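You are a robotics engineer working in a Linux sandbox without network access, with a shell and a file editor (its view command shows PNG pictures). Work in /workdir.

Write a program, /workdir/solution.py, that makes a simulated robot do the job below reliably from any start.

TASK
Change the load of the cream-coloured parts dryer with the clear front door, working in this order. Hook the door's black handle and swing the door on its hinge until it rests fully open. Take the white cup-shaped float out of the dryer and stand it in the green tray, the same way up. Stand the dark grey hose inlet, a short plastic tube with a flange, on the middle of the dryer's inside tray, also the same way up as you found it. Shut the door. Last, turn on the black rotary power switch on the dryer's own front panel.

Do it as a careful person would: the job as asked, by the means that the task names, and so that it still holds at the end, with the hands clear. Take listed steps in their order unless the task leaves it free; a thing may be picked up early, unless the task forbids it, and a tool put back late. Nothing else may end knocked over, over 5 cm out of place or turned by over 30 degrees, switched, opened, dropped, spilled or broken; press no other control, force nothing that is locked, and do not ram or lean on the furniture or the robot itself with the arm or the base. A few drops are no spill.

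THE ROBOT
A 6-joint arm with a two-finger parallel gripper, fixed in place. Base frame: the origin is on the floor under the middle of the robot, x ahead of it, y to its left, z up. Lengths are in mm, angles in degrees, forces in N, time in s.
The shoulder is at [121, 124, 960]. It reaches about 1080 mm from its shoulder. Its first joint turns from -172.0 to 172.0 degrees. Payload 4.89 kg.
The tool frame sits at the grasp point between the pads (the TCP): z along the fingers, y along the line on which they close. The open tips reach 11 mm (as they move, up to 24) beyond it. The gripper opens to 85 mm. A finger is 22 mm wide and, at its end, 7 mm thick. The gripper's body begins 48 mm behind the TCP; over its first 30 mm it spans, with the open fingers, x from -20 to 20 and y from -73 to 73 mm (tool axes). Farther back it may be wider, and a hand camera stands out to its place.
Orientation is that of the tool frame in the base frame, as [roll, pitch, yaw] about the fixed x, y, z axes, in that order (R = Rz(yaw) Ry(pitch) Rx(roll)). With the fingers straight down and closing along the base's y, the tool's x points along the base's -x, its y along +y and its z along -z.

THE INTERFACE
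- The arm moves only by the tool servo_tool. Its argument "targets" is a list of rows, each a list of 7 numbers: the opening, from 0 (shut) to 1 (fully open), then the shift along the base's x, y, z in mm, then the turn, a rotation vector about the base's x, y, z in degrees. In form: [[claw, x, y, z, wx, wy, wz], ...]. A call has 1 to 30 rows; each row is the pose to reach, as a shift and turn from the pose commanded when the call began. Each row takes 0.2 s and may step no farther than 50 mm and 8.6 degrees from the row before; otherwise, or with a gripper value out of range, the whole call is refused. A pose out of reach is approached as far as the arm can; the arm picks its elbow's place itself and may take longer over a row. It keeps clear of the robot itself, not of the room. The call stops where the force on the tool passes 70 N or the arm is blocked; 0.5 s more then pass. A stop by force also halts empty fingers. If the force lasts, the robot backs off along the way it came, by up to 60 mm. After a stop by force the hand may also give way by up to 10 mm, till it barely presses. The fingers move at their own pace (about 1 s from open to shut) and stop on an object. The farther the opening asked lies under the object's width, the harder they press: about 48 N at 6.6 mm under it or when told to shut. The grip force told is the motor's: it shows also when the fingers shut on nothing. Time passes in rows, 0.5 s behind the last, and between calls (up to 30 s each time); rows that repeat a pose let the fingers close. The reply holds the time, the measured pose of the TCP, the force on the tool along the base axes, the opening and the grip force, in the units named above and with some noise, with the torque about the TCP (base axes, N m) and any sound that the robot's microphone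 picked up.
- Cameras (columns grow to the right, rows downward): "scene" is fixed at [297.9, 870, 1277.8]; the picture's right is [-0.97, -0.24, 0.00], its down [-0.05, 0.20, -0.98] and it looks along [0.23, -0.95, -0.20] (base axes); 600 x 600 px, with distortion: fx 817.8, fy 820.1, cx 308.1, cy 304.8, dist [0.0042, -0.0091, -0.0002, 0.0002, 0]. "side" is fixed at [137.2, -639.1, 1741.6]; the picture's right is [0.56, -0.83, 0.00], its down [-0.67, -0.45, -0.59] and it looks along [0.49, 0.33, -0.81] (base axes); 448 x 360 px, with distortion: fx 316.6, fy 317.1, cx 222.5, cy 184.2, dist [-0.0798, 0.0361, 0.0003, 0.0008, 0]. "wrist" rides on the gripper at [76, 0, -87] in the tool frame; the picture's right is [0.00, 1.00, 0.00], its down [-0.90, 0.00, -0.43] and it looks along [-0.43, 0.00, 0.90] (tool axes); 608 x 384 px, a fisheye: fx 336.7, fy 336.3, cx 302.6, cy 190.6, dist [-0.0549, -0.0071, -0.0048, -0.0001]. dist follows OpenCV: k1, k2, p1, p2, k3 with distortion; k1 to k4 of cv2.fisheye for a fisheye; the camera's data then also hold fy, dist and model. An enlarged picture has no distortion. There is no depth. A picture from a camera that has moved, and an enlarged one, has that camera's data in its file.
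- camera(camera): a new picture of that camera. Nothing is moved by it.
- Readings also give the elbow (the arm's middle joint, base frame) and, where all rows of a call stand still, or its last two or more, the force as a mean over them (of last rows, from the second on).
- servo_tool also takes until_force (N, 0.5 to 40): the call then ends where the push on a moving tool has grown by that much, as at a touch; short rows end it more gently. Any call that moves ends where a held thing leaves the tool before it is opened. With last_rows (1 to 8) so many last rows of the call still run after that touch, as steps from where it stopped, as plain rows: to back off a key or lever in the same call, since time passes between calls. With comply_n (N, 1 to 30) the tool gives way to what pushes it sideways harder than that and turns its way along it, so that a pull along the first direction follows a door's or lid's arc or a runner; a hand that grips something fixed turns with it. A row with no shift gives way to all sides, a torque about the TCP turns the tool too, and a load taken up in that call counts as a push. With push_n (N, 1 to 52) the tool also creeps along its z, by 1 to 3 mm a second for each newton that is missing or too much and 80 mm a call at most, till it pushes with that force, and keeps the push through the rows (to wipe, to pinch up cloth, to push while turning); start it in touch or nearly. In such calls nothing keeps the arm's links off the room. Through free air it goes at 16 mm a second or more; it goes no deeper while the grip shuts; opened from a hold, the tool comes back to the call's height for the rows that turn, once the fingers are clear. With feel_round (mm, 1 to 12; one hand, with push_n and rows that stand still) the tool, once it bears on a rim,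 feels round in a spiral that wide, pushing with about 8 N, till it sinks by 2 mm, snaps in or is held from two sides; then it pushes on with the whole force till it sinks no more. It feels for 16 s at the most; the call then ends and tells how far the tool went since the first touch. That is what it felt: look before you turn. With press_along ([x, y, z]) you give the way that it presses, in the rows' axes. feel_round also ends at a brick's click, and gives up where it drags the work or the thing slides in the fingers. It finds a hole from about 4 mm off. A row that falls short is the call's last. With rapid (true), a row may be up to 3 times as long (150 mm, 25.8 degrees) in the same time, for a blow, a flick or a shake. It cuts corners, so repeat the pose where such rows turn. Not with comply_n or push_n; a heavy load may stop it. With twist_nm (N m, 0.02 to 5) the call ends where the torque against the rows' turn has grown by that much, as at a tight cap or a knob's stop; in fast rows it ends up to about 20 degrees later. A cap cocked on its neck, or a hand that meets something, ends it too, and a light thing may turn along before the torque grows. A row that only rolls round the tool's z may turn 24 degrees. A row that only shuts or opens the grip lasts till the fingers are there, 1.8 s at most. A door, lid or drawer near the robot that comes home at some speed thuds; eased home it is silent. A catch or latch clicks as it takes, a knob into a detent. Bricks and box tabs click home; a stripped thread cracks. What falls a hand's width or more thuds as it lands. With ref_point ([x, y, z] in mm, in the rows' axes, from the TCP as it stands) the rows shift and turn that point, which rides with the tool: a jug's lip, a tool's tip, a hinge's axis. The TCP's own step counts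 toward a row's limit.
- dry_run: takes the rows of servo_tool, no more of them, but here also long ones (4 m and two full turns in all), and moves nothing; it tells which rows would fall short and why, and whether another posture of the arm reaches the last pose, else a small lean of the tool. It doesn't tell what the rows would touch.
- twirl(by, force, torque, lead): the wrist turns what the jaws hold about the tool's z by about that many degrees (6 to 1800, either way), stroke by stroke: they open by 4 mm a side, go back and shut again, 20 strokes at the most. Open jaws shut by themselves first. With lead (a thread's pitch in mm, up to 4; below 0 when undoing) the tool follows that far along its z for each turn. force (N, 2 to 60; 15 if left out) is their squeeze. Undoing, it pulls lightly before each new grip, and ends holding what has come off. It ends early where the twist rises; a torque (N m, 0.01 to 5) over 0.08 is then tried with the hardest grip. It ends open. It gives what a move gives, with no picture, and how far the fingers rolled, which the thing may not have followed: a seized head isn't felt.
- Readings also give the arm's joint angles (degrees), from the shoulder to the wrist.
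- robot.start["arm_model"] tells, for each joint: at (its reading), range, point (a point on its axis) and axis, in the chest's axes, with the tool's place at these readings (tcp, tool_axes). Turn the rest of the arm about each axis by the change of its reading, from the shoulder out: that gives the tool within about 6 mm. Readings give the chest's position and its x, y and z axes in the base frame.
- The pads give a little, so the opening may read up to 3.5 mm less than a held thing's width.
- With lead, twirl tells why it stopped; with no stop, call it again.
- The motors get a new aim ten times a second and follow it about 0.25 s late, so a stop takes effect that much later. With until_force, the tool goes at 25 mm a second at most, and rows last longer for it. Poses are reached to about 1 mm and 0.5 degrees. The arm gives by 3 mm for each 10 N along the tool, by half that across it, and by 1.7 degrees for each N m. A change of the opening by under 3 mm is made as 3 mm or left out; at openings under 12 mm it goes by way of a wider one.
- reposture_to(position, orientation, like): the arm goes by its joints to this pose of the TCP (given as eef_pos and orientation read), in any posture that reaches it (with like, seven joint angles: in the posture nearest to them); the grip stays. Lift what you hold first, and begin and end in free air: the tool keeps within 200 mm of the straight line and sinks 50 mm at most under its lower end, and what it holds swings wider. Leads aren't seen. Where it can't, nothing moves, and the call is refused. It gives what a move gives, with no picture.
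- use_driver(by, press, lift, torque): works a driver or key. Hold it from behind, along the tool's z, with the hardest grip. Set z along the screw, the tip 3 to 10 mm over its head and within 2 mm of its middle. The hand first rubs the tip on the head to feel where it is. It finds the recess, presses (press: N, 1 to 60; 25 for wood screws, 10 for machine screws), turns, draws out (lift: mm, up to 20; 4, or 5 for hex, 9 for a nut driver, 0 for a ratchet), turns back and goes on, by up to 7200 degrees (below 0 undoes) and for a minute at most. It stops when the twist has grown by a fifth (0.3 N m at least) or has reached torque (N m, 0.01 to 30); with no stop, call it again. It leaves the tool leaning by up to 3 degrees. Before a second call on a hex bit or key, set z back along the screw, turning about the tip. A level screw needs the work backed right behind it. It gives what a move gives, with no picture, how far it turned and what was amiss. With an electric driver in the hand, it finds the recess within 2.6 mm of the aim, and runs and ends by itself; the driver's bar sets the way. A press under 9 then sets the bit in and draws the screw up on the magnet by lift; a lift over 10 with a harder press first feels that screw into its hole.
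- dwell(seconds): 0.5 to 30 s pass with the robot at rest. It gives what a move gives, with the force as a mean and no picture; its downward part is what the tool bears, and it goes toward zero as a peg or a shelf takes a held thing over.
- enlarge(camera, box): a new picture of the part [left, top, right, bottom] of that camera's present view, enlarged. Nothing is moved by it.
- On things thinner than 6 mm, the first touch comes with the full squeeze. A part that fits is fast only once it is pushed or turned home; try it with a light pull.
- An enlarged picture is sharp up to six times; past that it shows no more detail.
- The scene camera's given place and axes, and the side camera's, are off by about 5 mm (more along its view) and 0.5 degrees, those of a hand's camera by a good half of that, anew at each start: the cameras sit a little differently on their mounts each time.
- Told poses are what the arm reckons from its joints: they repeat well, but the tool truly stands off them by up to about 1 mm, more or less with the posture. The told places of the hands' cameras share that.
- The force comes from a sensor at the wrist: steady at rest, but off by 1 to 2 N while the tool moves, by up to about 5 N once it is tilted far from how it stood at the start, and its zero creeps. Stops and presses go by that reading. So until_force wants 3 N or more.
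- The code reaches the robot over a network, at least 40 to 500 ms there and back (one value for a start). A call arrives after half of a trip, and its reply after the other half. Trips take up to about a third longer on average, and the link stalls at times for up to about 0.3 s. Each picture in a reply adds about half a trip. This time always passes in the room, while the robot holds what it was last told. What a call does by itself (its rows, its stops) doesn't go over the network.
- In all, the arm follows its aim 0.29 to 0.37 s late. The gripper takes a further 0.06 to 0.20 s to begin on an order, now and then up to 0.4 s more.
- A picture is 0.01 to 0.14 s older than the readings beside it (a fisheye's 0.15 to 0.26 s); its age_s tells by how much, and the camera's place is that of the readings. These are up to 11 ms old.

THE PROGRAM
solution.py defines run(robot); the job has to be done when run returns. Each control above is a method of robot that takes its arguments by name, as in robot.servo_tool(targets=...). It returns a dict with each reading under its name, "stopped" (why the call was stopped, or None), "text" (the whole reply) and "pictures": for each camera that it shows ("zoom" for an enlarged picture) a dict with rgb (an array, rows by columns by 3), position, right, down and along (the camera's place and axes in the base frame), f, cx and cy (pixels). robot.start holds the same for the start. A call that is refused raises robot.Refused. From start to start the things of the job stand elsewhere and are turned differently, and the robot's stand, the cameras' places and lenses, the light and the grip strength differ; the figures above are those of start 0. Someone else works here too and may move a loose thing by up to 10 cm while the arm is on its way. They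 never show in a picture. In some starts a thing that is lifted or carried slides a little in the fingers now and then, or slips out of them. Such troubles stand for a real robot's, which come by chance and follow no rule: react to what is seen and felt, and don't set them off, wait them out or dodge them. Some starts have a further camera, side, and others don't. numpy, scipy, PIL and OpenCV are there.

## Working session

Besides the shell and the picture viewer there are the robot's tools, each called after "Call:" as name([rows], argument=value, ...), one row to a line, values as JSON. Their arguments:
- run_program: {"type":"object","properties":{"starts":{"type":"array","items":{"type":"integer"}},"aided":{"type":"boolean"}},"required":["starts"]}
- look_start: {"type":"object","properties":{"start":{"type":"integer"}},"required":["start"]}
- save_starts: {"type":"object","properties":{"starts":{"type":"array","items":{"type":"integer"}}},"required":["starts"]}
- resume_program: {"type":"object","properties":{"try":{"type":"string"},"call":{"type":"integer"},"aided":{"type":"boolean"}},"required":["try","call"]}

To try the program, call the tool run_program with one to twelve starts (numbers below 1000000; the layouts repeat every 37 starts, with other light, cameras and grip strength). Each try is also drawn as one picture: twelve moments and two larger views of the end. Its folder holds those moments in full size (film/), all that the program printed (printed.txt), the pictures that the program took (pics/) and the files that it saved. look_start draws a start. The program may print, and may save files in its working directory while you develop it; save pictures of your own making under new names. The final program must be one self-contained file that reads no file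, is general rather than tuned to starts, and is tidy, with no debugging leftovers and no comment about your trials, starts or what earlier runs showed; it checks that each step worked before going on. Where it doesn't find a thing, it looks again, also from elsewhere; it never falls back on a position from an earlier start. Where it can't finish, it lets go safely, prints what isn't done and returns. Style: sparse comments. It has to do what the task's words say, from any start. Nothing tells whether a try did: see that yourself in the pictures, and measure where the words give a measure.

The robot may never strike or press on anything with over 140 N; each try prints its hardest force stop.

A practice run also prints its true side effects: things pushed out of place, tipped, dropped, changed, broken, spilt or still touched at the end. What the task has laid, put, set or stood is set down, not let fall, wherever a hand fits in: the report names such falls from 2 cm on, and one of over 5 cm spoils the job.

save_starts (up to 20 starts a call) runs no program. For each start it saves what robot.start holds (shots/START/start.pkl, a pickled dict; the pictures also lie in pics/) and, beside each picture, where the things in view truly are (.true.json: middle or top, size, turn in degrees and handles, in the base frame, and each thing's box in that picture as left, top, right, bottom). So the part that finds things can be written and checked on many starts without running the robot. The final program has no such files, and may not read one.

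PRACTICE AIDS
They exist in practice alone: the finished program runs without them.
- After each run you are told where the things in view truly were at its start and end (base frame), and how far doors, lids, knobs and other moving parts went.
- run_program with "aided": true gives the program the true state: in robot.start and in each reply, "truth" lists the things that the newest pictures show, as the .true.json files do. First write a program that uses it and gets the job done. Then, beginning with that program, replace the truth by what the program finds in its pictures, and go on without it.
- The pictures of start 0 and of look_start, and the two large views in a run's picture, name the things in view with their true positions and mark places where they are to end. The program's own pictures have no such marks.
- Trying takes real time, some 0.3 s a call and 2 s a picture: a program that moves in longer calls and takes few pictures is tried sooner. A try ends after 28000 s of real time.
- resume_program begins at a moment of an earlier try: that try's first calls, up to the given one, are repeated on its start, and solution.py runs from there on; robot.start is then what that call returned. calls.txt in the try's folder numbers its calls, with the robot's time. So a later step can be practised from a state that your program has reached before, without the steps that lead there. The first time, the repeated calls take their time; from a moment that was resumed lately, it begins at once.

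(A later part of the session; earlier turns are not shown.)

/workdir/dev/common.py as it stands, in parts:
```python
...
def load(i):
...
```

View /workdir/dev/m_scene0.jpg

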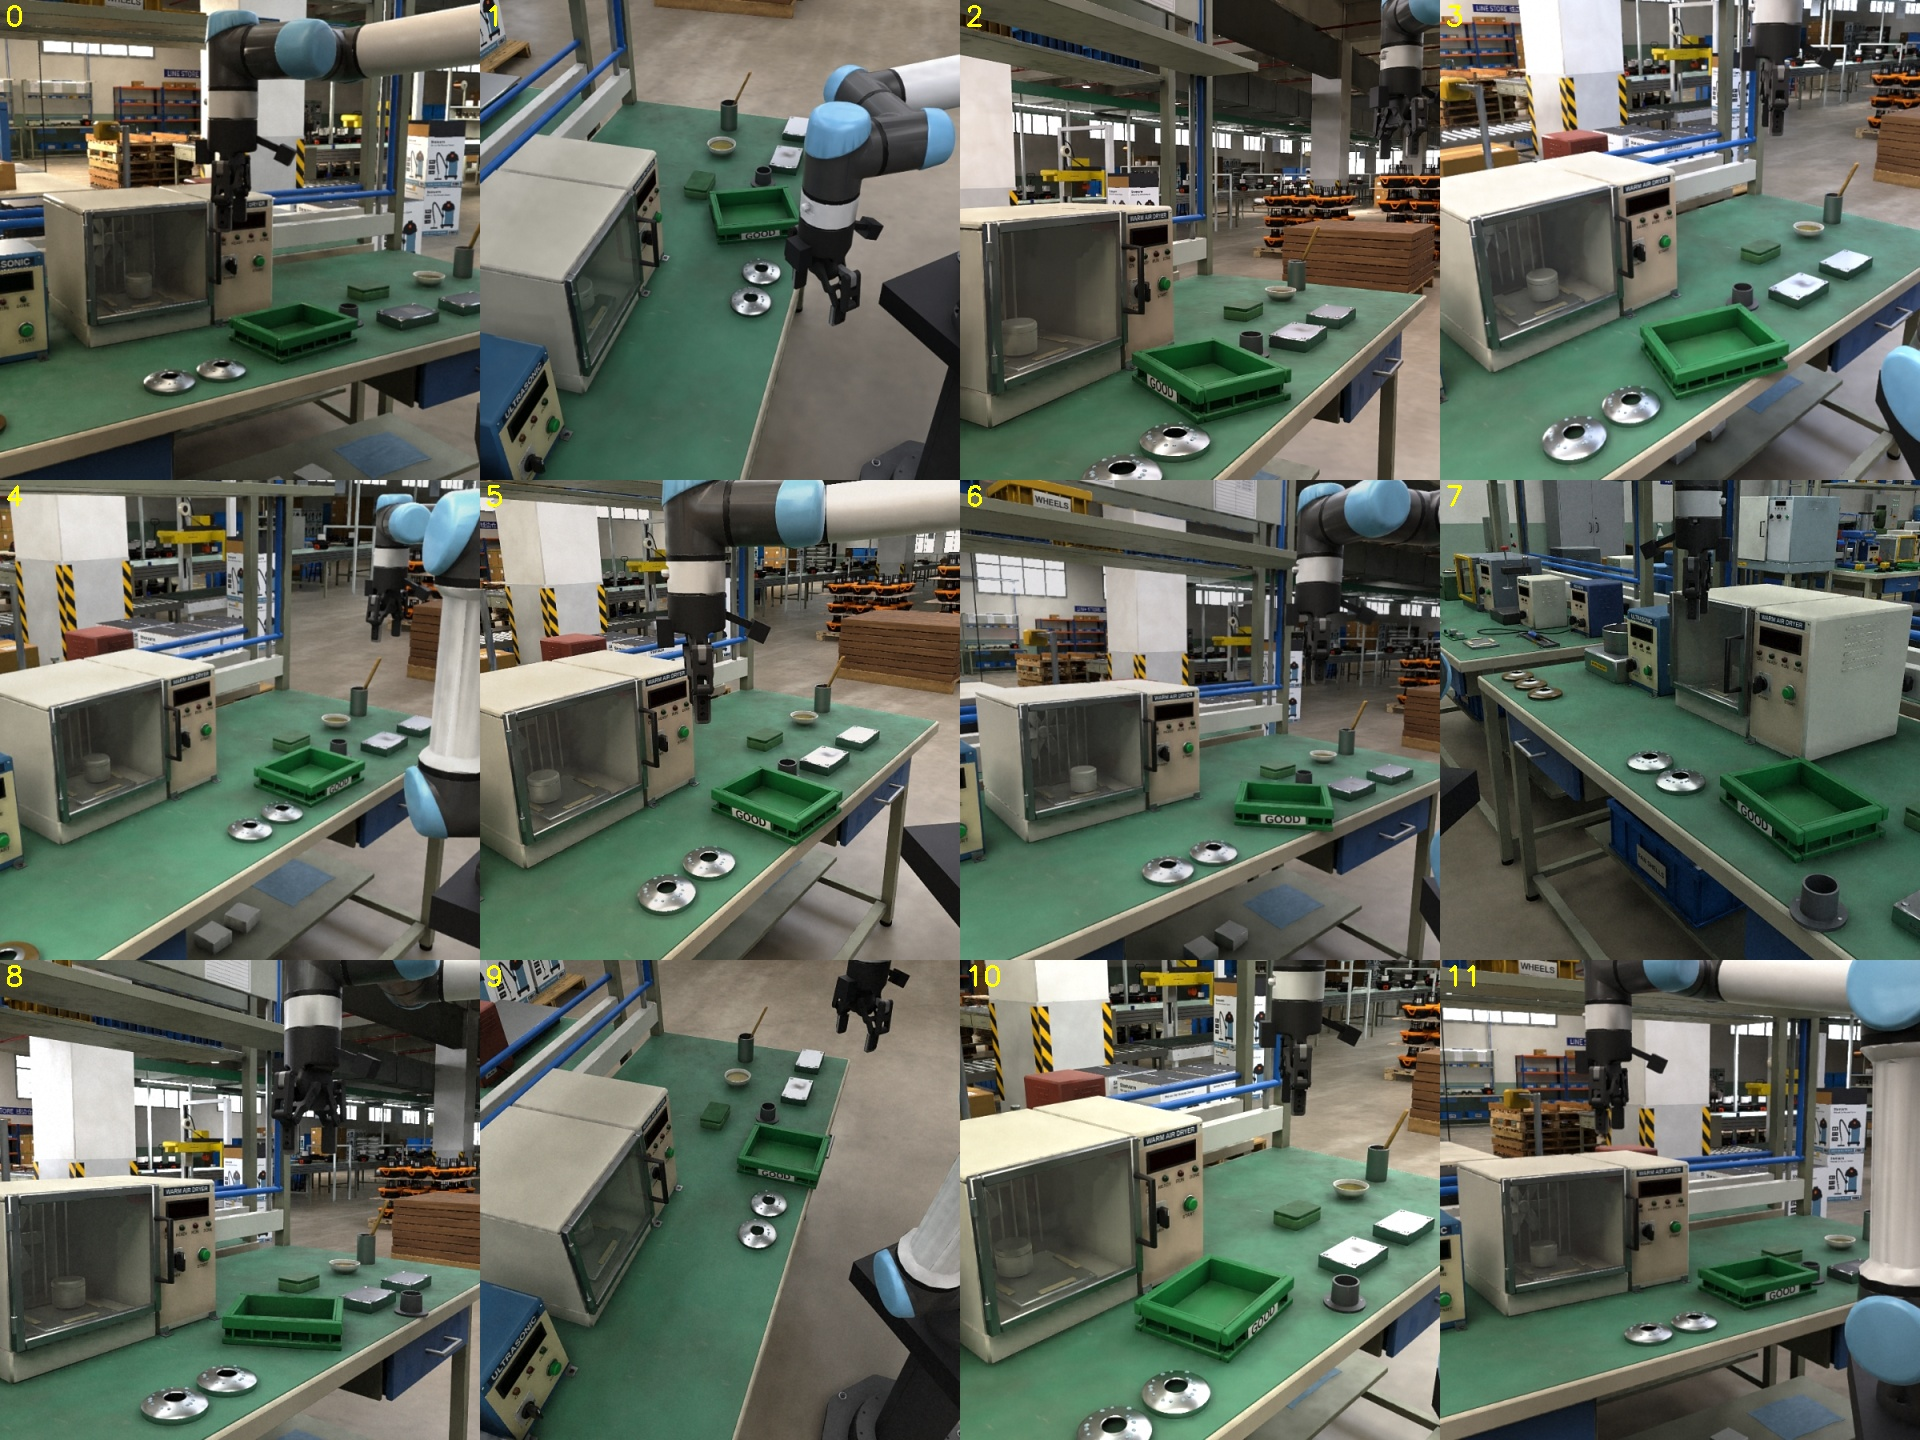

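View /workdir/dev/m_scene24.jpg

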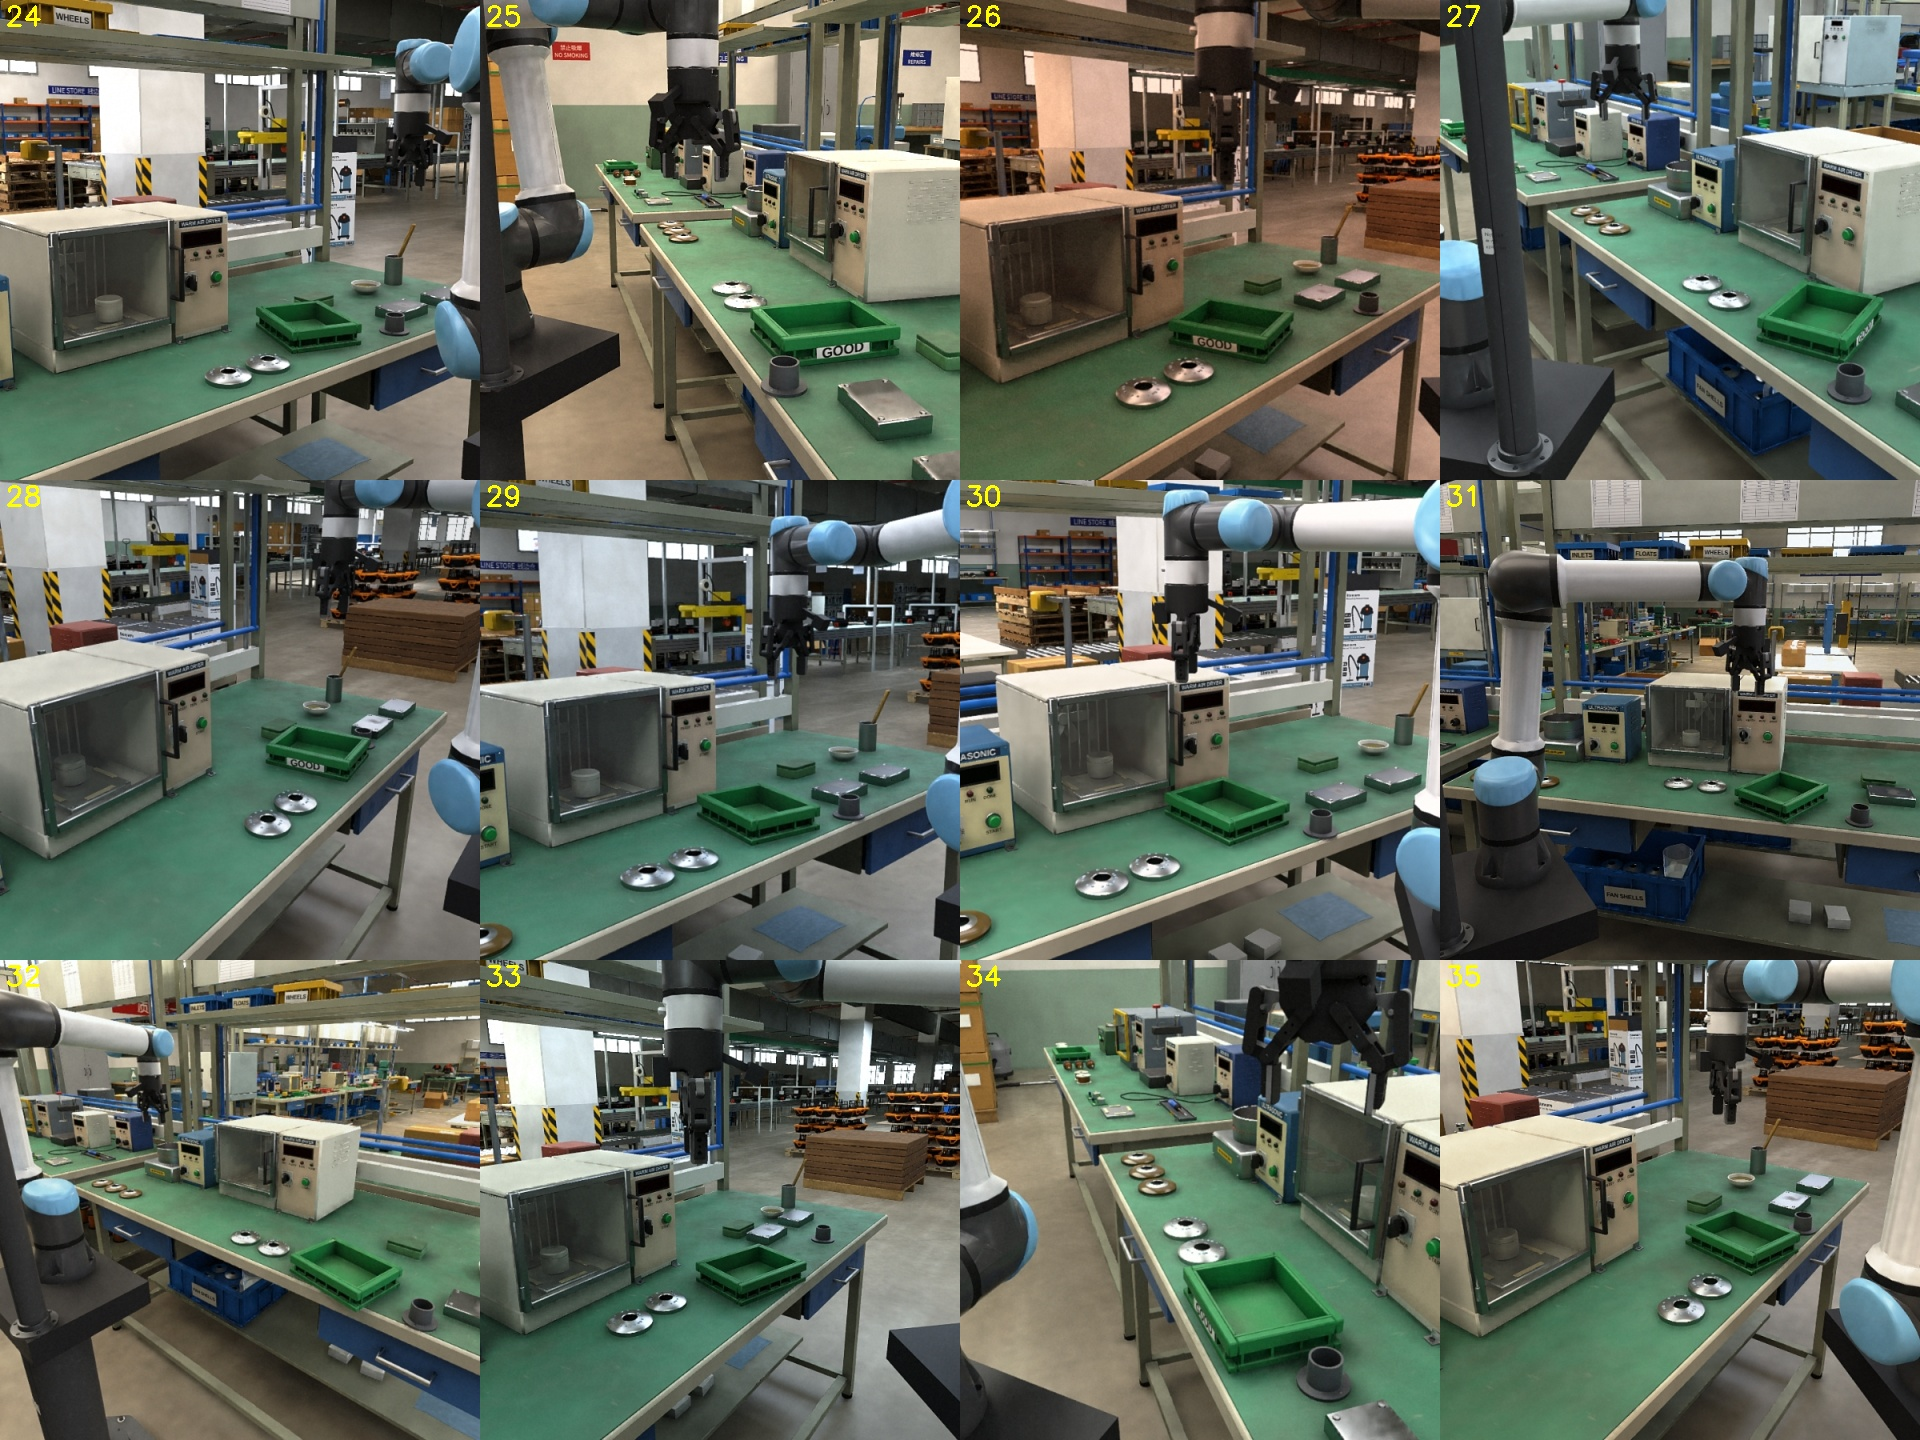

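View /workdir/dev/m_wrist0.jpg

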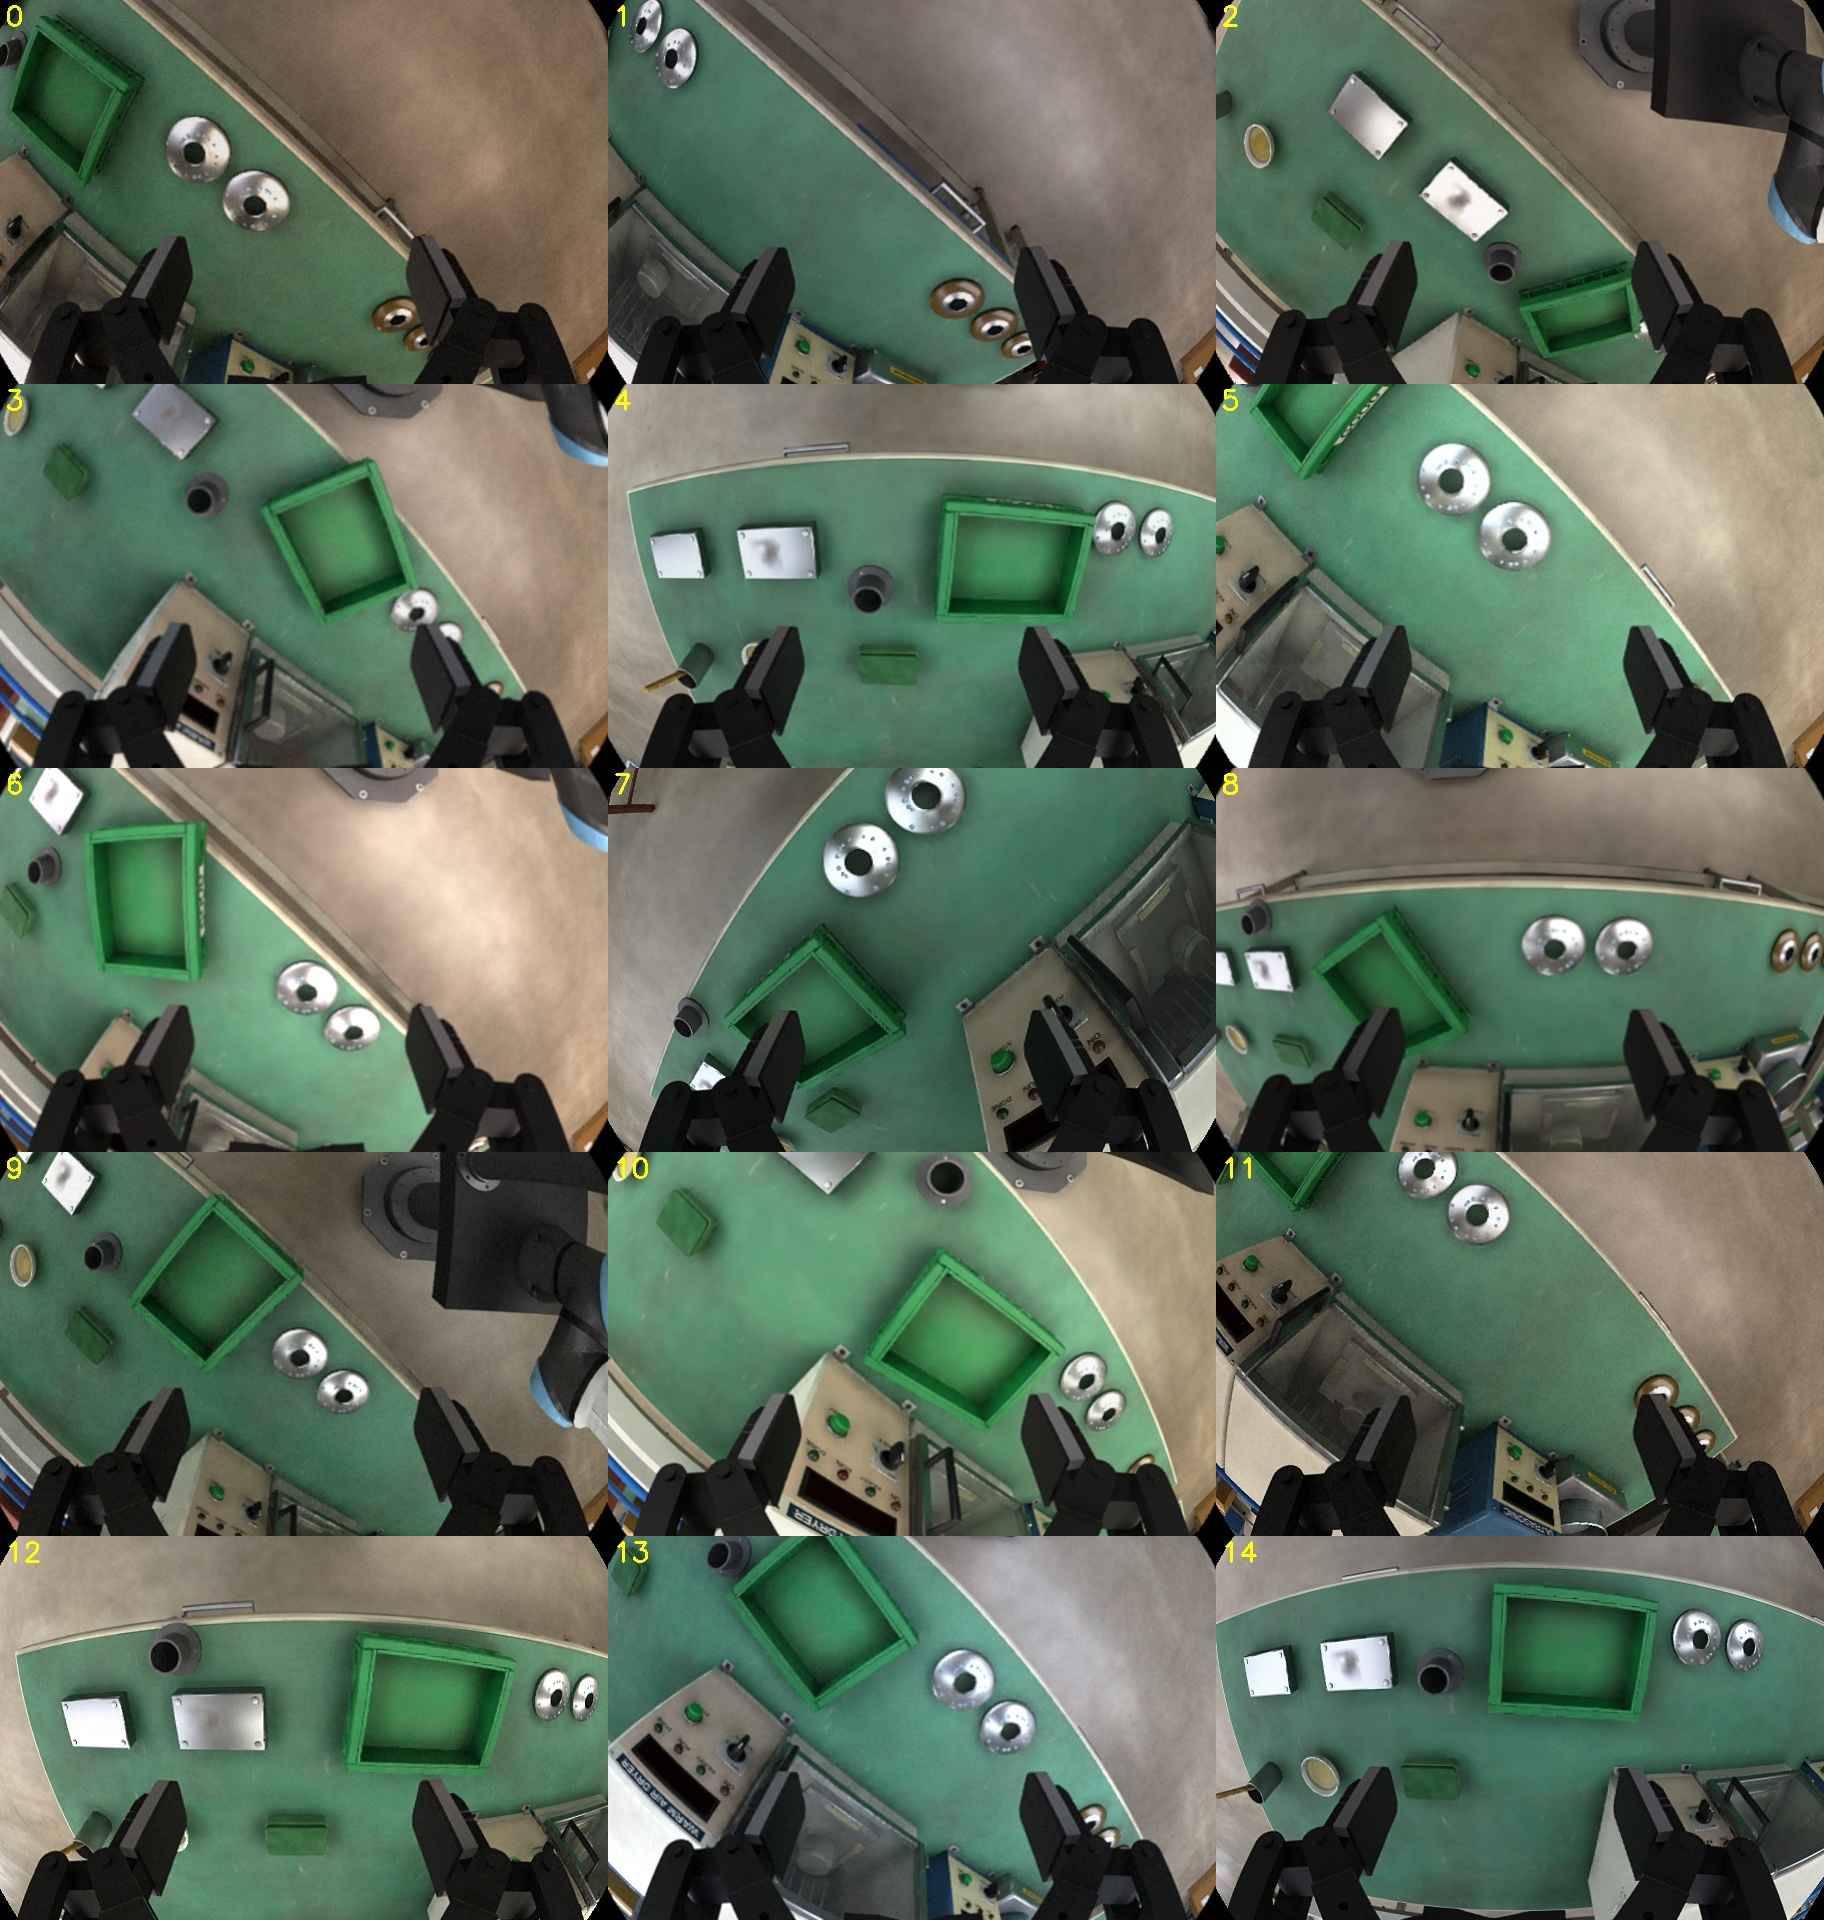

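```bash
cd /workdir/dev; cat > lib0.py <<'E'
import pickle
import numpy as np, cv2
from scipy.spatial.transform import Rotation as Rot
np.set_printoptions(suppress=True,precision=1,linewidth=200)
def unit(v):
    v=np.asarray(v,float);return v/np.linalg.norm(v)
def pose_of(r):
    return np.array(r['eef_pos'],float),Rot.from_euler('xyz',r['orientation'],degrees=True).as_matrix()
def tool_axes(heading,pitch,roll=0):
    h,p=np.radians([heading,pitch])
    z=np.array([np.cos(p)*np.cos(h),np.cos(p)*np.sin(h),-np.sin(p)])
    x=np.array([np.sin(p)*np.cos(h),np.sin(p)*np.sin(h),np.cos(p)])
    return np.stack([x,np.cross(z,x),z],1)@Rot.from_euler('z',roll,degrees=True).as_matrix()
class X:
    def __init__(s,robot):
        s.robot=robot;s.r=robot.start;s.claw=1.0;s.n=0;s.log=[]
        s.T={}
        for t in robot.start.get('truth',[]): s.T[t['name']+('_top' if 'top' in t else '')]=t
    def frame(s,o,ang):
        s.ang=ang;a=np.radians(ang);v=np.array([np.cos(a),np.sin(a),0]);u=np.array([v[1],-v[0],0])
        s.o=np.array([o[0],o[1],0.]);s.F=np.stack([u,v,[0,0,1]],1)
    def W(s,*p): return s.o+s.F@np.array(p,float)
    def L(s,p): return (np.array(p)-s.o)@s.F
    def show(s,tag=''):
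        r=s.r;print(tag,'t',r['clock'],s.L(r['eef_pos']),r['orientation'],'F',np.array(r['ft_force'])@s.F,'M',(np.array(r['moment'])@s.F).round(2).tolist(),'w',r['gripper_width'],r['grasp_force'],'q',r['joint angles'],r['stopped'],{k:v for k,v in r.items() if k not in('clock','eef_pos','orientation','ft_force','moment','gripper_width','grasp_force','joint angles','stopped','text','pictures','truth','elbow','chest position','chest axes','arm_model')},list(r.get('pictures',{})))
    def go(s,p=None,R=None,claw=None,step=40,turn=8,hold=0,**kw):
        p0,R0=pose_of(s.r)
        p=p0 if p is None else p;R=R0 if R is None else R
        if claw is not None:s.claw=claw
        w=Rot.from_matrix(R@R0.T).as_rotvec(degrees=True)
        n=int(max(1,np.ceil(np.linalg.norm(p-p0)/step),np.ceil(np.linalg.norm(w)/turn)))
        rows=[[s.claw,*((p-p0)*k/n),*(w*k/n)] for k in range(1,n+1)]
        rows+=[rows[-1]]*hold
        s.r=s.robot.servo_tool(targets=[[float(a) for a in r] for r in rows],**kw);s.show('go')
    def pic(s,name,cam='wrist',box=None):
        r=s.robot.camera(camera=cam) if box is None else s.robot.enlarge(camera=cam,box=[int(b) for b in box])
        P=r['pictures'][cam if box is None else 'zoom']
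        P=dict(P);P['reading']={k:v for k,v in s.r.items() if k!='pictures'};P['truth']=r.get('truth');P['frame']=(s.o,s.F)
        pickle.dump(P,open(name+'.pkl','wb'));return P
def project(P,X):
    X=np.atleast_2d(X)-P['position'];c=np.stack([X@P['right'],X@P['down'],X@P['along']],1)
    K=np.array([[P['f'],0,P['cx']],[0,P.get('fy',P['f']),P['cy']],[0,0,1]])
    if P.get('model')=='fisheye': return cv2.fisheye.projectPoints(c[:,None],np.zeros(3),np.zeros(3),K,np.array(P['dist']))[0][:,0]
    return cv2.projectPoints(c,np.zeros(3),np.zeros(3),K,np.array(P.get('dist',[0,0,0,0,0]),float))[0][:,0]
def boxat(P,X,h):
    c=project(P,X)[0];H,W=P['rgb'].shape[:2];c=np.clip(c,h,[W-h,H-h]);return [c[0]-h,c[1]-h,c[0]+h,c[1]+h]
E
cat > e1.py <<'E'
def run(robot):
    x=X(robot);x.frame([781,-229],-45);x.show('start')
    print(robot.start.get('truth'))
    S=robot.start['pictures']['scene']
    # gripper side-on to the scene camera
    p=x.W(480,-250,1080)
    d=p-S['position'];h=np.degrees(np.arctan2(d[1],d[0]));print(h)
    x.go(p,tool_axes(h-90,90))
    x.pic('g_side','scene',boxat(S,p+[0,0,70],170))
    x.go(p,tool_axes(h-180,90))
    x.pic('g_front','scene',boxat(S,p+[0,0,70],170))
    x.go(claw=0.15,hold=5)
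    x.pic('g_front_shut','scene',boxat(S,p+[0,0,70],170))
    x.go(claw=1,hold=5)
    x.pic('s_handle','scene',boxat(S,x.W(290,-20,968),85))
    x.pic('s_inlet','scene',boxat(S,x.W(457,-183,821),50))
    x.go(x.W(330,-250,1050),tool_axes(-45,60,180))
    P=x.pic('w1');print({k:v for k,v in P.items() if k not in('rgb','truth')})
    Z=x.pic('w1z','wrist',boxat(P,x.W(320,0,950),110));print({k:v for k,v in Z.items() if k not in('rgb','truth')},Z['rgb'].shape)
    x.go(x.W(200,-250,1050),tool_axes(-45,45,180))
    P=x.pic('w2')
    x.pic('w2z','wrist',boxat(P,x.W(140,0,950),140))
    print(robot.dry_run(targets=[[1,0,0,0,0,0,170]])['text'])
E
cat lib0.py e1.py > ../solution.py
```

```text
(no output)
```

Call:
run_program(starts=[34], aided=true)

```text
start 34: the program ran to its end; ended at 18 s after 16 calls; force stops 0; side effects: none; picture: runs/003_start34/film.png
truly, at the start (base frame, mm): parts dryer door middle [683.0, -335.0, 968.0], turned to 0.0 degrees (shut 0.0, open 110.0); unwelded float middle [730.0, -390.0, 888.0], turned -140.0 degrees; washing bench good tray top [422.0, -292.0, 808.0], turned -135.0 degrees; hose inlet middle [328.0, -423.0, 821.0], turned -117.0 degrees; parts dryer power switch middle [551.0, -461.0, 936.0], turned to 0.0 degrees (shut 0.0, open 90.0); parts dryer start button middle [502.0, -517.0, 936.0], slid to -0.0 (shut 0.0, open 4.0); dirty mould backing plate middle [235.0, -515.0, 813.0], turned -135.0 degrees; washing bench good tray middle [422.0, -292.0, 825.0], turned -135.0 degrees
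truly, at the end (base frame, mm): parts dryer door middle [683.0, -335.0, 968.0], turned to 0.0 degrees (shut 0.0, open 110.0); unwelded float middle [730.0, -390.0, 888.0], turned -140.0 degrees; washing bench good tray top [422.0, -292.0, 808.0], turned -135.0 degrees; hose inlet middle [328.0, -423.0, 821.0], turned -117.0 degrees; parts dryer power switch middle [551.0, -461.0, 936.0], turned to 0.0 degrees (shut 0.0, open 90.0); washing bench good tray middle [422.0, -292.0, 825.0], turned -135.0 degrees; wet washed fan shell middle [566.0, -127.0, 809.0], turned -133.0 degrees; wet washed fan shell middle [640.0, -53.0, 809.0], turned -133.0 degrees; parts dryer start button middle [502.0, -517.0, 936.0], slid to -0.0 (shut 0.0, open 4.0); ultrasonic bath start button middle [869.0, -150.0, 864.0], slid to -0.0 (shut 0.0, open 4.0)
truly, parts that move: parts dryer door turns from 0 (shut) to 110 (open) degrees: 0 at the start, 0 to 0 on the way, 0 at the end; parts dryer power switch turns from 0 (shut) to 90 (open) degrees: 0 at the start, 0 to 0 on the way, 0 at the end; parts dryer start button slides from 0 (shut) to 4 (open) mm: -0 at the start, -0 to -0 on the way, -0 at the end; ultrasonic bath start button slides from 0 (shut) to 4 (open) mm: -0 at the start, -0 to -0 on the way, -0 at the end
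ck': 15.4, 'eef_pos': [371.4, -285.4, 1050.0], 'orientation': [179.9, 30.0, 135.1], 'ft_force': [1.6, 1.3, -1.1], 'moment': [-0.22, 0.16, -0.15], 'gripper_width': 84.8, 'grasp_force': 0.0, 'joint angles': [-68.0, -26.3, 0.0, 135.4, 137.0, 78.7, -20.2], 'elbow': [-4.0, 177.2, 1341.1], "joints allow a turn about the tool's z of": [190.0, -150.0], 'chest position': [0.0, -0.2, 960.1], 'chest axes': [[1.0, 0.0, 0.0], [0.0, 1.0, 0.0], [0.0, 0.0, 1.0]], 'truth': [{'name': 'parts dryer door', 'centre': [683.0, -335.0, 968.0], 'handles': [[564.0, -395.0, 968.0]], 'moves': 'turns', 'axis': [0.0, 0.0, -1.0], 'pivot': [781.0, -229.0, 853.0], 'now': 0.0, 'shut_open': [0.0, 110.0]}, {'name': 'unwelded float', 'centre': [730.0, -390.0, 888.0], 'size': [58.0, 58.0, 52.0], 'yaw': -140.0, 'tilt': 0, 'foot_top_z': [862.0, 914.0]}, {'name': 'washing bench good tray', 'top': [422.0, -292.0, 808.0], 'size': [170.0, 130.0], 'yaw': -135.0}, {'name': 'hose inlet', 'centre': [328.0, -423.0, 821.0], 'size': [61.0, 70.0, 42.0], 'yaw': -117.0, 'tilt': 0, 'foot_top_z': [800.0, 842.0]}, {'name': 'parts dryer power switch', 'centre': [551.0, -461.0, 936.0], 'handles': [[548.0, -457.0, 936.0]], 'moves': 'turns', 'axis': [0.71, -0.71, 0.0], 'pivot': [561.0, -470.0, 936.0], 'now': 0.0, 'shut_open': [0.0, 90.0]}, {'name': 'washing bench good tray', 'centre': [422.0, -292.0, 825.0], 'size': [210.0, 170.0, 50.0], 'yaw': -135.0, 'tilt': 0, 'foot_top_z': [800.0, 850.0]}, {'name': 'parts dryer start button', 'centre': [502.0, -517.0, 936.0], 'handles': [[498.0, -514.0, 936.0]], 'moves': 'slides', 'axis': [0.71, -0.71, 0.0], 'now': -0.0, 'shut_open': [0.0, 4.0]}, {'name': 'wet washed fan shell', 'centre': [566.0, -127.0, 809.0], 'size': [90.0, 90.0, 18.0], 'yaw': -133.0, 'tilt': 0, 'foot_top_z': [800.0, 818.0]},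 {'name': 'dirty mould backing plate', 'centre': [235.0, -515.0, 813.0], 'size': [120.0, 80.0, 26.0], 'yaw': -135.0, 'tilt': 0, 'foot_top_z': [800.0, 826.0]}, {'name': 'wet washed fan shell', 'centre': [640.0, -53.0, 809.0], 'size': [90.0, 90.0, 18.0], 'yaw': -133.0, 'tilt': 0, 'foot_top_z': [800.0, 818.0]}]}, 'frame': (array([ 781., -229.,    0.]), array([[-0.7,  0.7,  0. ],
       [-0.7, -0.7,  0. ],
       [ 0. ,  0. ,  1. ]]))} (608, 608, 3)
go t 17.2 [ 200.2 -250.2 1049.8] [-179.8, 44.7, 134.9] F [-3.7 -0.5 -2.3] M [0.25, -0.38, -0.38] w 84.8 0.0 q [-41.6, -19.7, 0.0, 141.9, 166.9, 92.7, 2.5] None {"joints allow a turn about the tool's z of": [170.0, -170.0]} []
every row is in reach
```

```bash
cd /workdir; ls runs runs/003_start34 runs/003_start34/*/; cut -c1-330 runs/003_start34/printed.txt; cat runs/003_start34/calls.txt | cut -c1-200
```

```text
runs:
003_start34

runs/003_start34:
calls.txt
film
film.png
g_front.pkl
g_front_shut.pkl
g_side.pkl
pics
printed.txt
s_handle.pkl
s_inlet.pkl
solution.py
w1.pkl
w1z.pkl
w2.pkl
w2z.pkl

runs/003_start34/film/:
00_0s.png
01_0s.png
02_6s.png
03_6s.png
04_6s.png
05_13s.png
06_13s.png
07_18s.png
08_18s.png
09_18s.png
10_18s.png
11_18s.png

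runs/003_start34/pics/:
000_scene.json
000_scene.png
000_side.json
000_side.png
000_wrist.json
000_wrist.png
002_zoom.json
002_zoom.png
005_zoom.json
005_zoom.png
007_zoom.json
007_zoom.png
010_zoom.json
010_zoom.png
011_zoom.json
011_zoom.png
013_wrist.json
013_wrist.png
014_zoom.json
014_zoom.png
016_wrist.json
016_wrist.png
017_zoom.json
017_zoom.png
start t 0.0 [ 507.3 -248.5 1191.1] [180.0, 0.0, 180.0] F [0. 0. 0.] M [0.0, 0.0, 0.0] w 85.3 0.0 q [-82.9, -7.7, 0.0, 90.0, 82.4, 90.0, -82.8] None {} ['scene', 'wrist', 'side']
[{'name': 'parts dryer door', 'centre': [683.0, -335.0, 968.0], 'handles': [[564.0, -395.0, 968.0]], 'moves': 'turns', 'axis': [0.0, 0.0, -1.0], 'pivot': [781.0, -229.0, 853.0], 'now': 0.0, 'shut_open': [0.0, 110.0]}, {'name': 'unwelded float', 'centre': [730.0, -390.0, 888.0], 'size': [58.0, 58.0, 52.0], 'yaw': -140.0, 'tilt': 
16.4537801721289
go t 3.3 [ 482.  -249.8 1091.3] [180.0, 0.0, -84.6] F [0.1 0.2 0.2] M [-0.03, 0.01, 0.0] w 85.3 0.1 q [-80.2, -9.1, 0.0, 105.9, 96.8, 90.0, -175.6] None {'out of reach, approached as far as the arm can': 'row 13 (row 13: joint 6 at its end (1 is at the shoulder); short by 4.0 mm and 4.0 degrees)', "joints allow a turn about the 
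go t 6.2 [ 480.1 -249.8 1080.5] [180.0, 0.0, -163.9] F [ 0.1 -0.5  0.2] M [0.07, -0.0, 0.02] w 85.3 0.0 q [-80.0, -9.0, 0.0, 107.4, 98.4, 90.0, -96.2] None {"joints allow a turn about the tool's z of": [270.0, -70.0]} []
go t 9.5 [ 480.1 -249.8 1080.6] [180.0, 0.0, -163.8] F [-0.  -0.3  0.2] M [0.04, -0.01, 0.01] w 13.2 0.1 q [-80.0, -9.0, 0.0, 107.4, 98.4, 90.0, -96.2] None {'mean force': [-0.2, 0.1, 0.29], "joints allow a turn about the tool's z of": [270.0, -70.0]} []
go t 12.6 [ 480.1 -249.8 1080.6] [180.0, 0.0, -163.8] F [ 0.1 -0.   0.3] M [0.01, 0.02, 0.01] w 84.8 0.0 q [-80.0, -9.0, 0.0, 107.4, 98.4, 90.0, -96.2] None {'mean force': [-0.2, 0.06, 0.29], "joints allow a turn about the tool's z of": [270.0, -70.0]} []
go t 15.4 [ 329.5 -249.8 1050. ] [179.9, 30.0, 135.1] F [-2.1  0.2 -1.1] M [0.04, -0.27, -0.15] w 84.8 0.0 q [-68.0, -26.3, 0.0, 135.4, 137.0, 78.7, -20.2] None {"joints allow a turn about the tool's z of": [190.0, -150.0]} []
{'position': array([ 293.5, -208.5, 1086.4]), 'right': array([0.7, 0.7, 0. ]), 'down': array([ 0.4, -0.4,  0.8]), 'along': array([ 0.6, -0.6, -0.6]), 'f': 336.7, 'cx': 302.6, 'cy': 190.6, 'fy': 336.3, 'dist': array([-0.1, -0. , -0. , -0. ]), 'model': 'fisheye', 'age_s': 0.211, 'reading': {'stopped': None, 'text': "clock: 15.4\ne
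       [-0.7, -0.7,  0. ],
       [ 0. ,  0. ,  1. ]]))}
{'position': array([ 293.4, -208.6, 1086.3]), 'right': array([0.7, 0.7, 0. ]), 'down': array([ 0.4, -0.4,  0.8]), 'along': array([ 0.6, -0.6, -0.6]), 'f': 765.8, 'cx': 281.1, 'cy': 76.8, 'age_s': 0.217, 'reading': {'stopped': None, 'text': "clock: 15.4\neef_pos: [371.4, -285.4, 1050.0]\norientation: [179.9, 30.0, 135.1]\nft_forc
       [-0.7, -0.7,  0. ],
       [ 0. ,  0. ,  1. ]]))} (608, 608, 3)
go t 17.2 [ 200.2 -250.2 1049.8] [-179.8, 44.7, 134.9] F [-3.7 -0.5 -2.3] M [0.25, -0.38, -0.38] w 84.8 0.0 q [-41.6, -19.7, 0.0, 141.9, 166.9, 92.7, 2.5] None {"joints allow a turn about the tool's z of": [170.0, -170.0]} []
every row is in reach
1 3.3 s servo_tool
2 3.4 s enlarge
3 6.2 s servo_tool
4 6.3 s enlarge
5 9.5 s servo_tool
6 9.6 s enlarge
7 12.6 s servo_tool
8 12.7 s enlarge
9 12.8 s enlarge
10 15.4 s servo_tool
11 15.5 s camera
12 15.6 s enlarge
13 17.2 s servo_tool
14 17.3 s camera
15 17.4 s enlarge
16 17.6 s dry_run
```

```bash
cd /workdir/dev; cat > mm.py <<'E'
import sys,cv2,numpy as np,pickle
# mm.py out cols height files...
out,cols,h=sys.argv[1],int(sys.argv[2]),int(sys.argv[3])
ims=[]
for f in sys.argv[4:]:
    im=pickle.load(open(f,'rb'))['rgb'][:,:,::-1].copy() if f.endswith('pkl') else cv2.imread(f)
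    k=h/im.shape[0];im=cv2.resize(im,None,fx=k,fy=k,interpolation=cv2.INTER_AREA if k<1 else cv2.INTER_CUBIC)
    cv2.putText(im,'/'.join(f.split('/')[-3:]).replace('runs/','').replace('pics/','')[:-4],(3,14),0,0.45,(0,255,255),1);ims.append(im)
W=max(i.shape[1] for i in ims);ims=[np.pad(i,((0,h-i.shape[0]),(0,W-i.shape[1]),(0,0))) for i in ims]
while len(ims)%cols: ims.append(ims[0]*0)
cv2.imwrite(out,np.vstack([np.hstack(ims[j:j+cols]) for j in range(0,len(ims),cols)]))
E
R=../runs/003_start34; python3 mm.py v.jpg 3 600 $R/g_side.pkl $R/g_front.pkl $R/s_handle.pkl $R/s_inlet.pkl $R/w1z.pkl $R/w2z.pkl
```

```text
(no output)
```

View /workdir/dev/v.jpg

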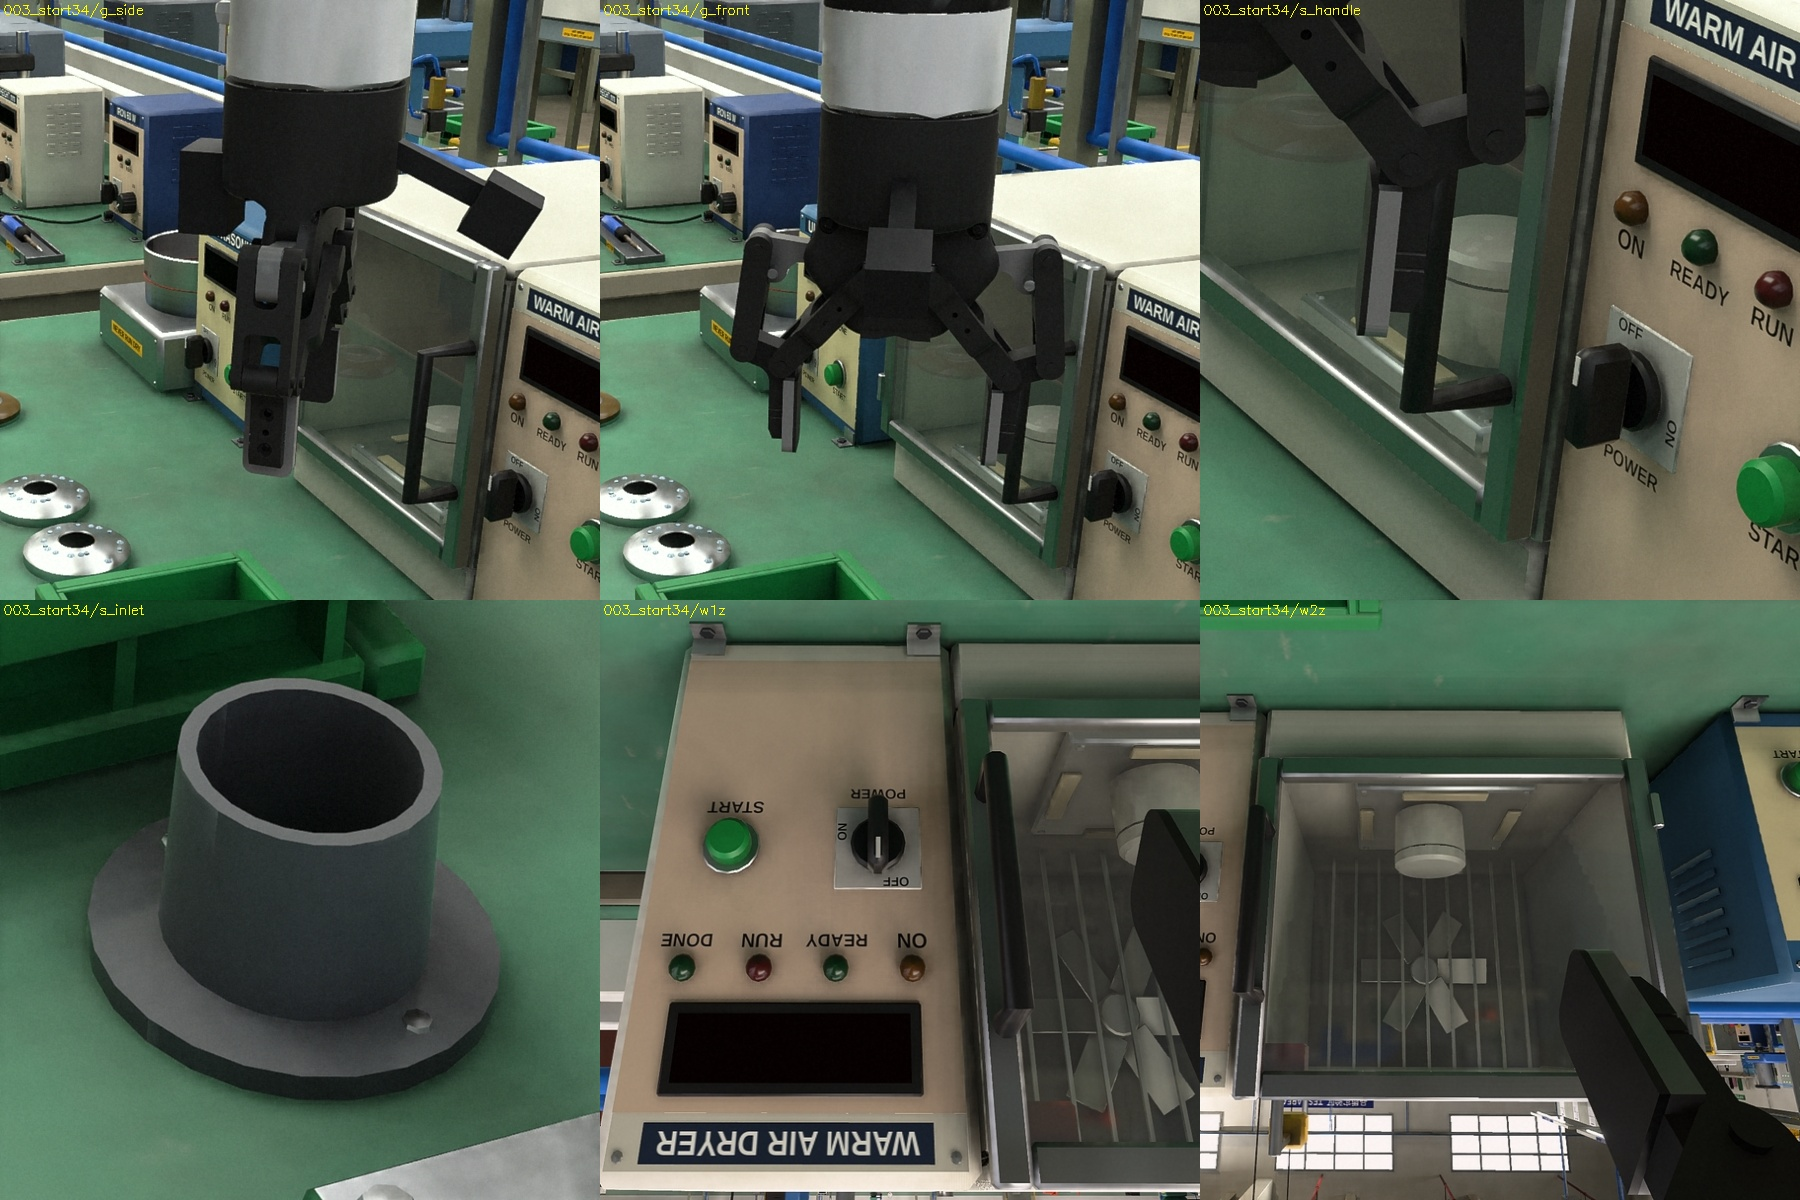

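```bash
cd /workdir/dev; cat > rect.py <<'E'
from lib0 import *
def ld(f): return pickle.load(open(f,'rb'))
def rect(P,o,a,b,ra,rb,k=3,grid=20,gain=1):
    A,B=np.meshgrid(np.arange(ra[0],ra[1],1/k),np.arange(rb[1],rb[0],-1/k))
    X=o+A[...,None]*a+B[...,None]*b
    uv=project(P,X.reshape(-1,3)).reshape(*A.shape,2).astype('f4')
    im=cv2.remap(P['rgb'][:,:,::-1].copy(),uv[...,0],uv[...,1],cv2.INTER_CUBIC)
    im=(255*(im/255.)**(1/gain)).astype('u1')
    if grid:
        ov=im.copy()
        for g in range(int(np.ceil(ra[0]/grid))*grid,ra[1],grid):
            x=int(round((g-ra[0])*k));cv2.line(ov,(x,0),(x,im.shape[0]),(0,255,255),1);cv2.putText(im,str(g),(x+1,12),0,0.4,(0,0,255),1);cv2.putText(ov,str(g),(x+1,12),0,0.4,(0,0,255),1)
        for g in range(int(np.ceil(rb[0]/grid))*grid,rb[1],grid):
            y=int(round((rb[1]-g)*k));cv2.line(ov,(0,y),(im.shape[1],y),(0,255,255),1);cv2.putText(im,str(g),(1,y-2),0,0.4,(0,0,255),1);cv2.putText(ov,str(g),(1,y-2),0,0.4,(0,0,255),1)
        im=cv2.addWeighted(im,.75,ov,.25,0)
    return im
def ray(P,px):
    K=np.array([[P['f'],0,P['cx']],[0,P.get('fy',P['f']),P['cy']],[0,0,1]]);px=np.array(px,float).reshape(-1,1,2)
    n=cv2.fisheye.undistortPoints(px,K,np.array(P['dist'])) if P.get('model')=='fisheye' else cv2.undistortPoints(px,K,np.array(P.get('dist',[0]*5),float))
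    n=n[0,0];return unit(n[0]*P['right']+n[1]*P['down']+P['along'])
def tri(obs):
    A=np.zeros((3,3));b=np.zeros(3)
    for P,px in obs:
        d=ray(P,px);M=np.eye(3)-np.outer(d,d);A+=M;b+=M@P['position']
    return np.linalg.solve(A,b)
def hs(ims):
    H=max(i.shape[0] for i in ims);return np.hstack([np.pad(i,((0,H-i.shape[0]),(0,4),(0,0))) for i in ims])
E
cat > t.py <<'E'
from rect import *
R='../runs/003_start34/'
P=ld(R+'g_side.pkl');p,Rt=pose_of(P['reading'])
a=rect(P,p,Rt[:,0],-Rt[:,2],(-80,120),(-30,170),4,gain=1.6)
P=ld(R+'g_front.pkl');p,Rt=pose_of(P['reading'])
b=rect(P,p,Rt[:,1],-Rt[:,2],(-90,90),(-30,170),3,gain=1.6)
P=ld(R+'g_front_shut.pkl');p,Rt=pose_of(P['reading'])
c=rect(P,p,Rt[:,1],-Rt[:,2],(-90,90),(-30,170),3,gain=1.6)
cv2.imwrite('v.jpg',hs([a,b,c]))
E
python3 t.py
```

```text
(no output)
```

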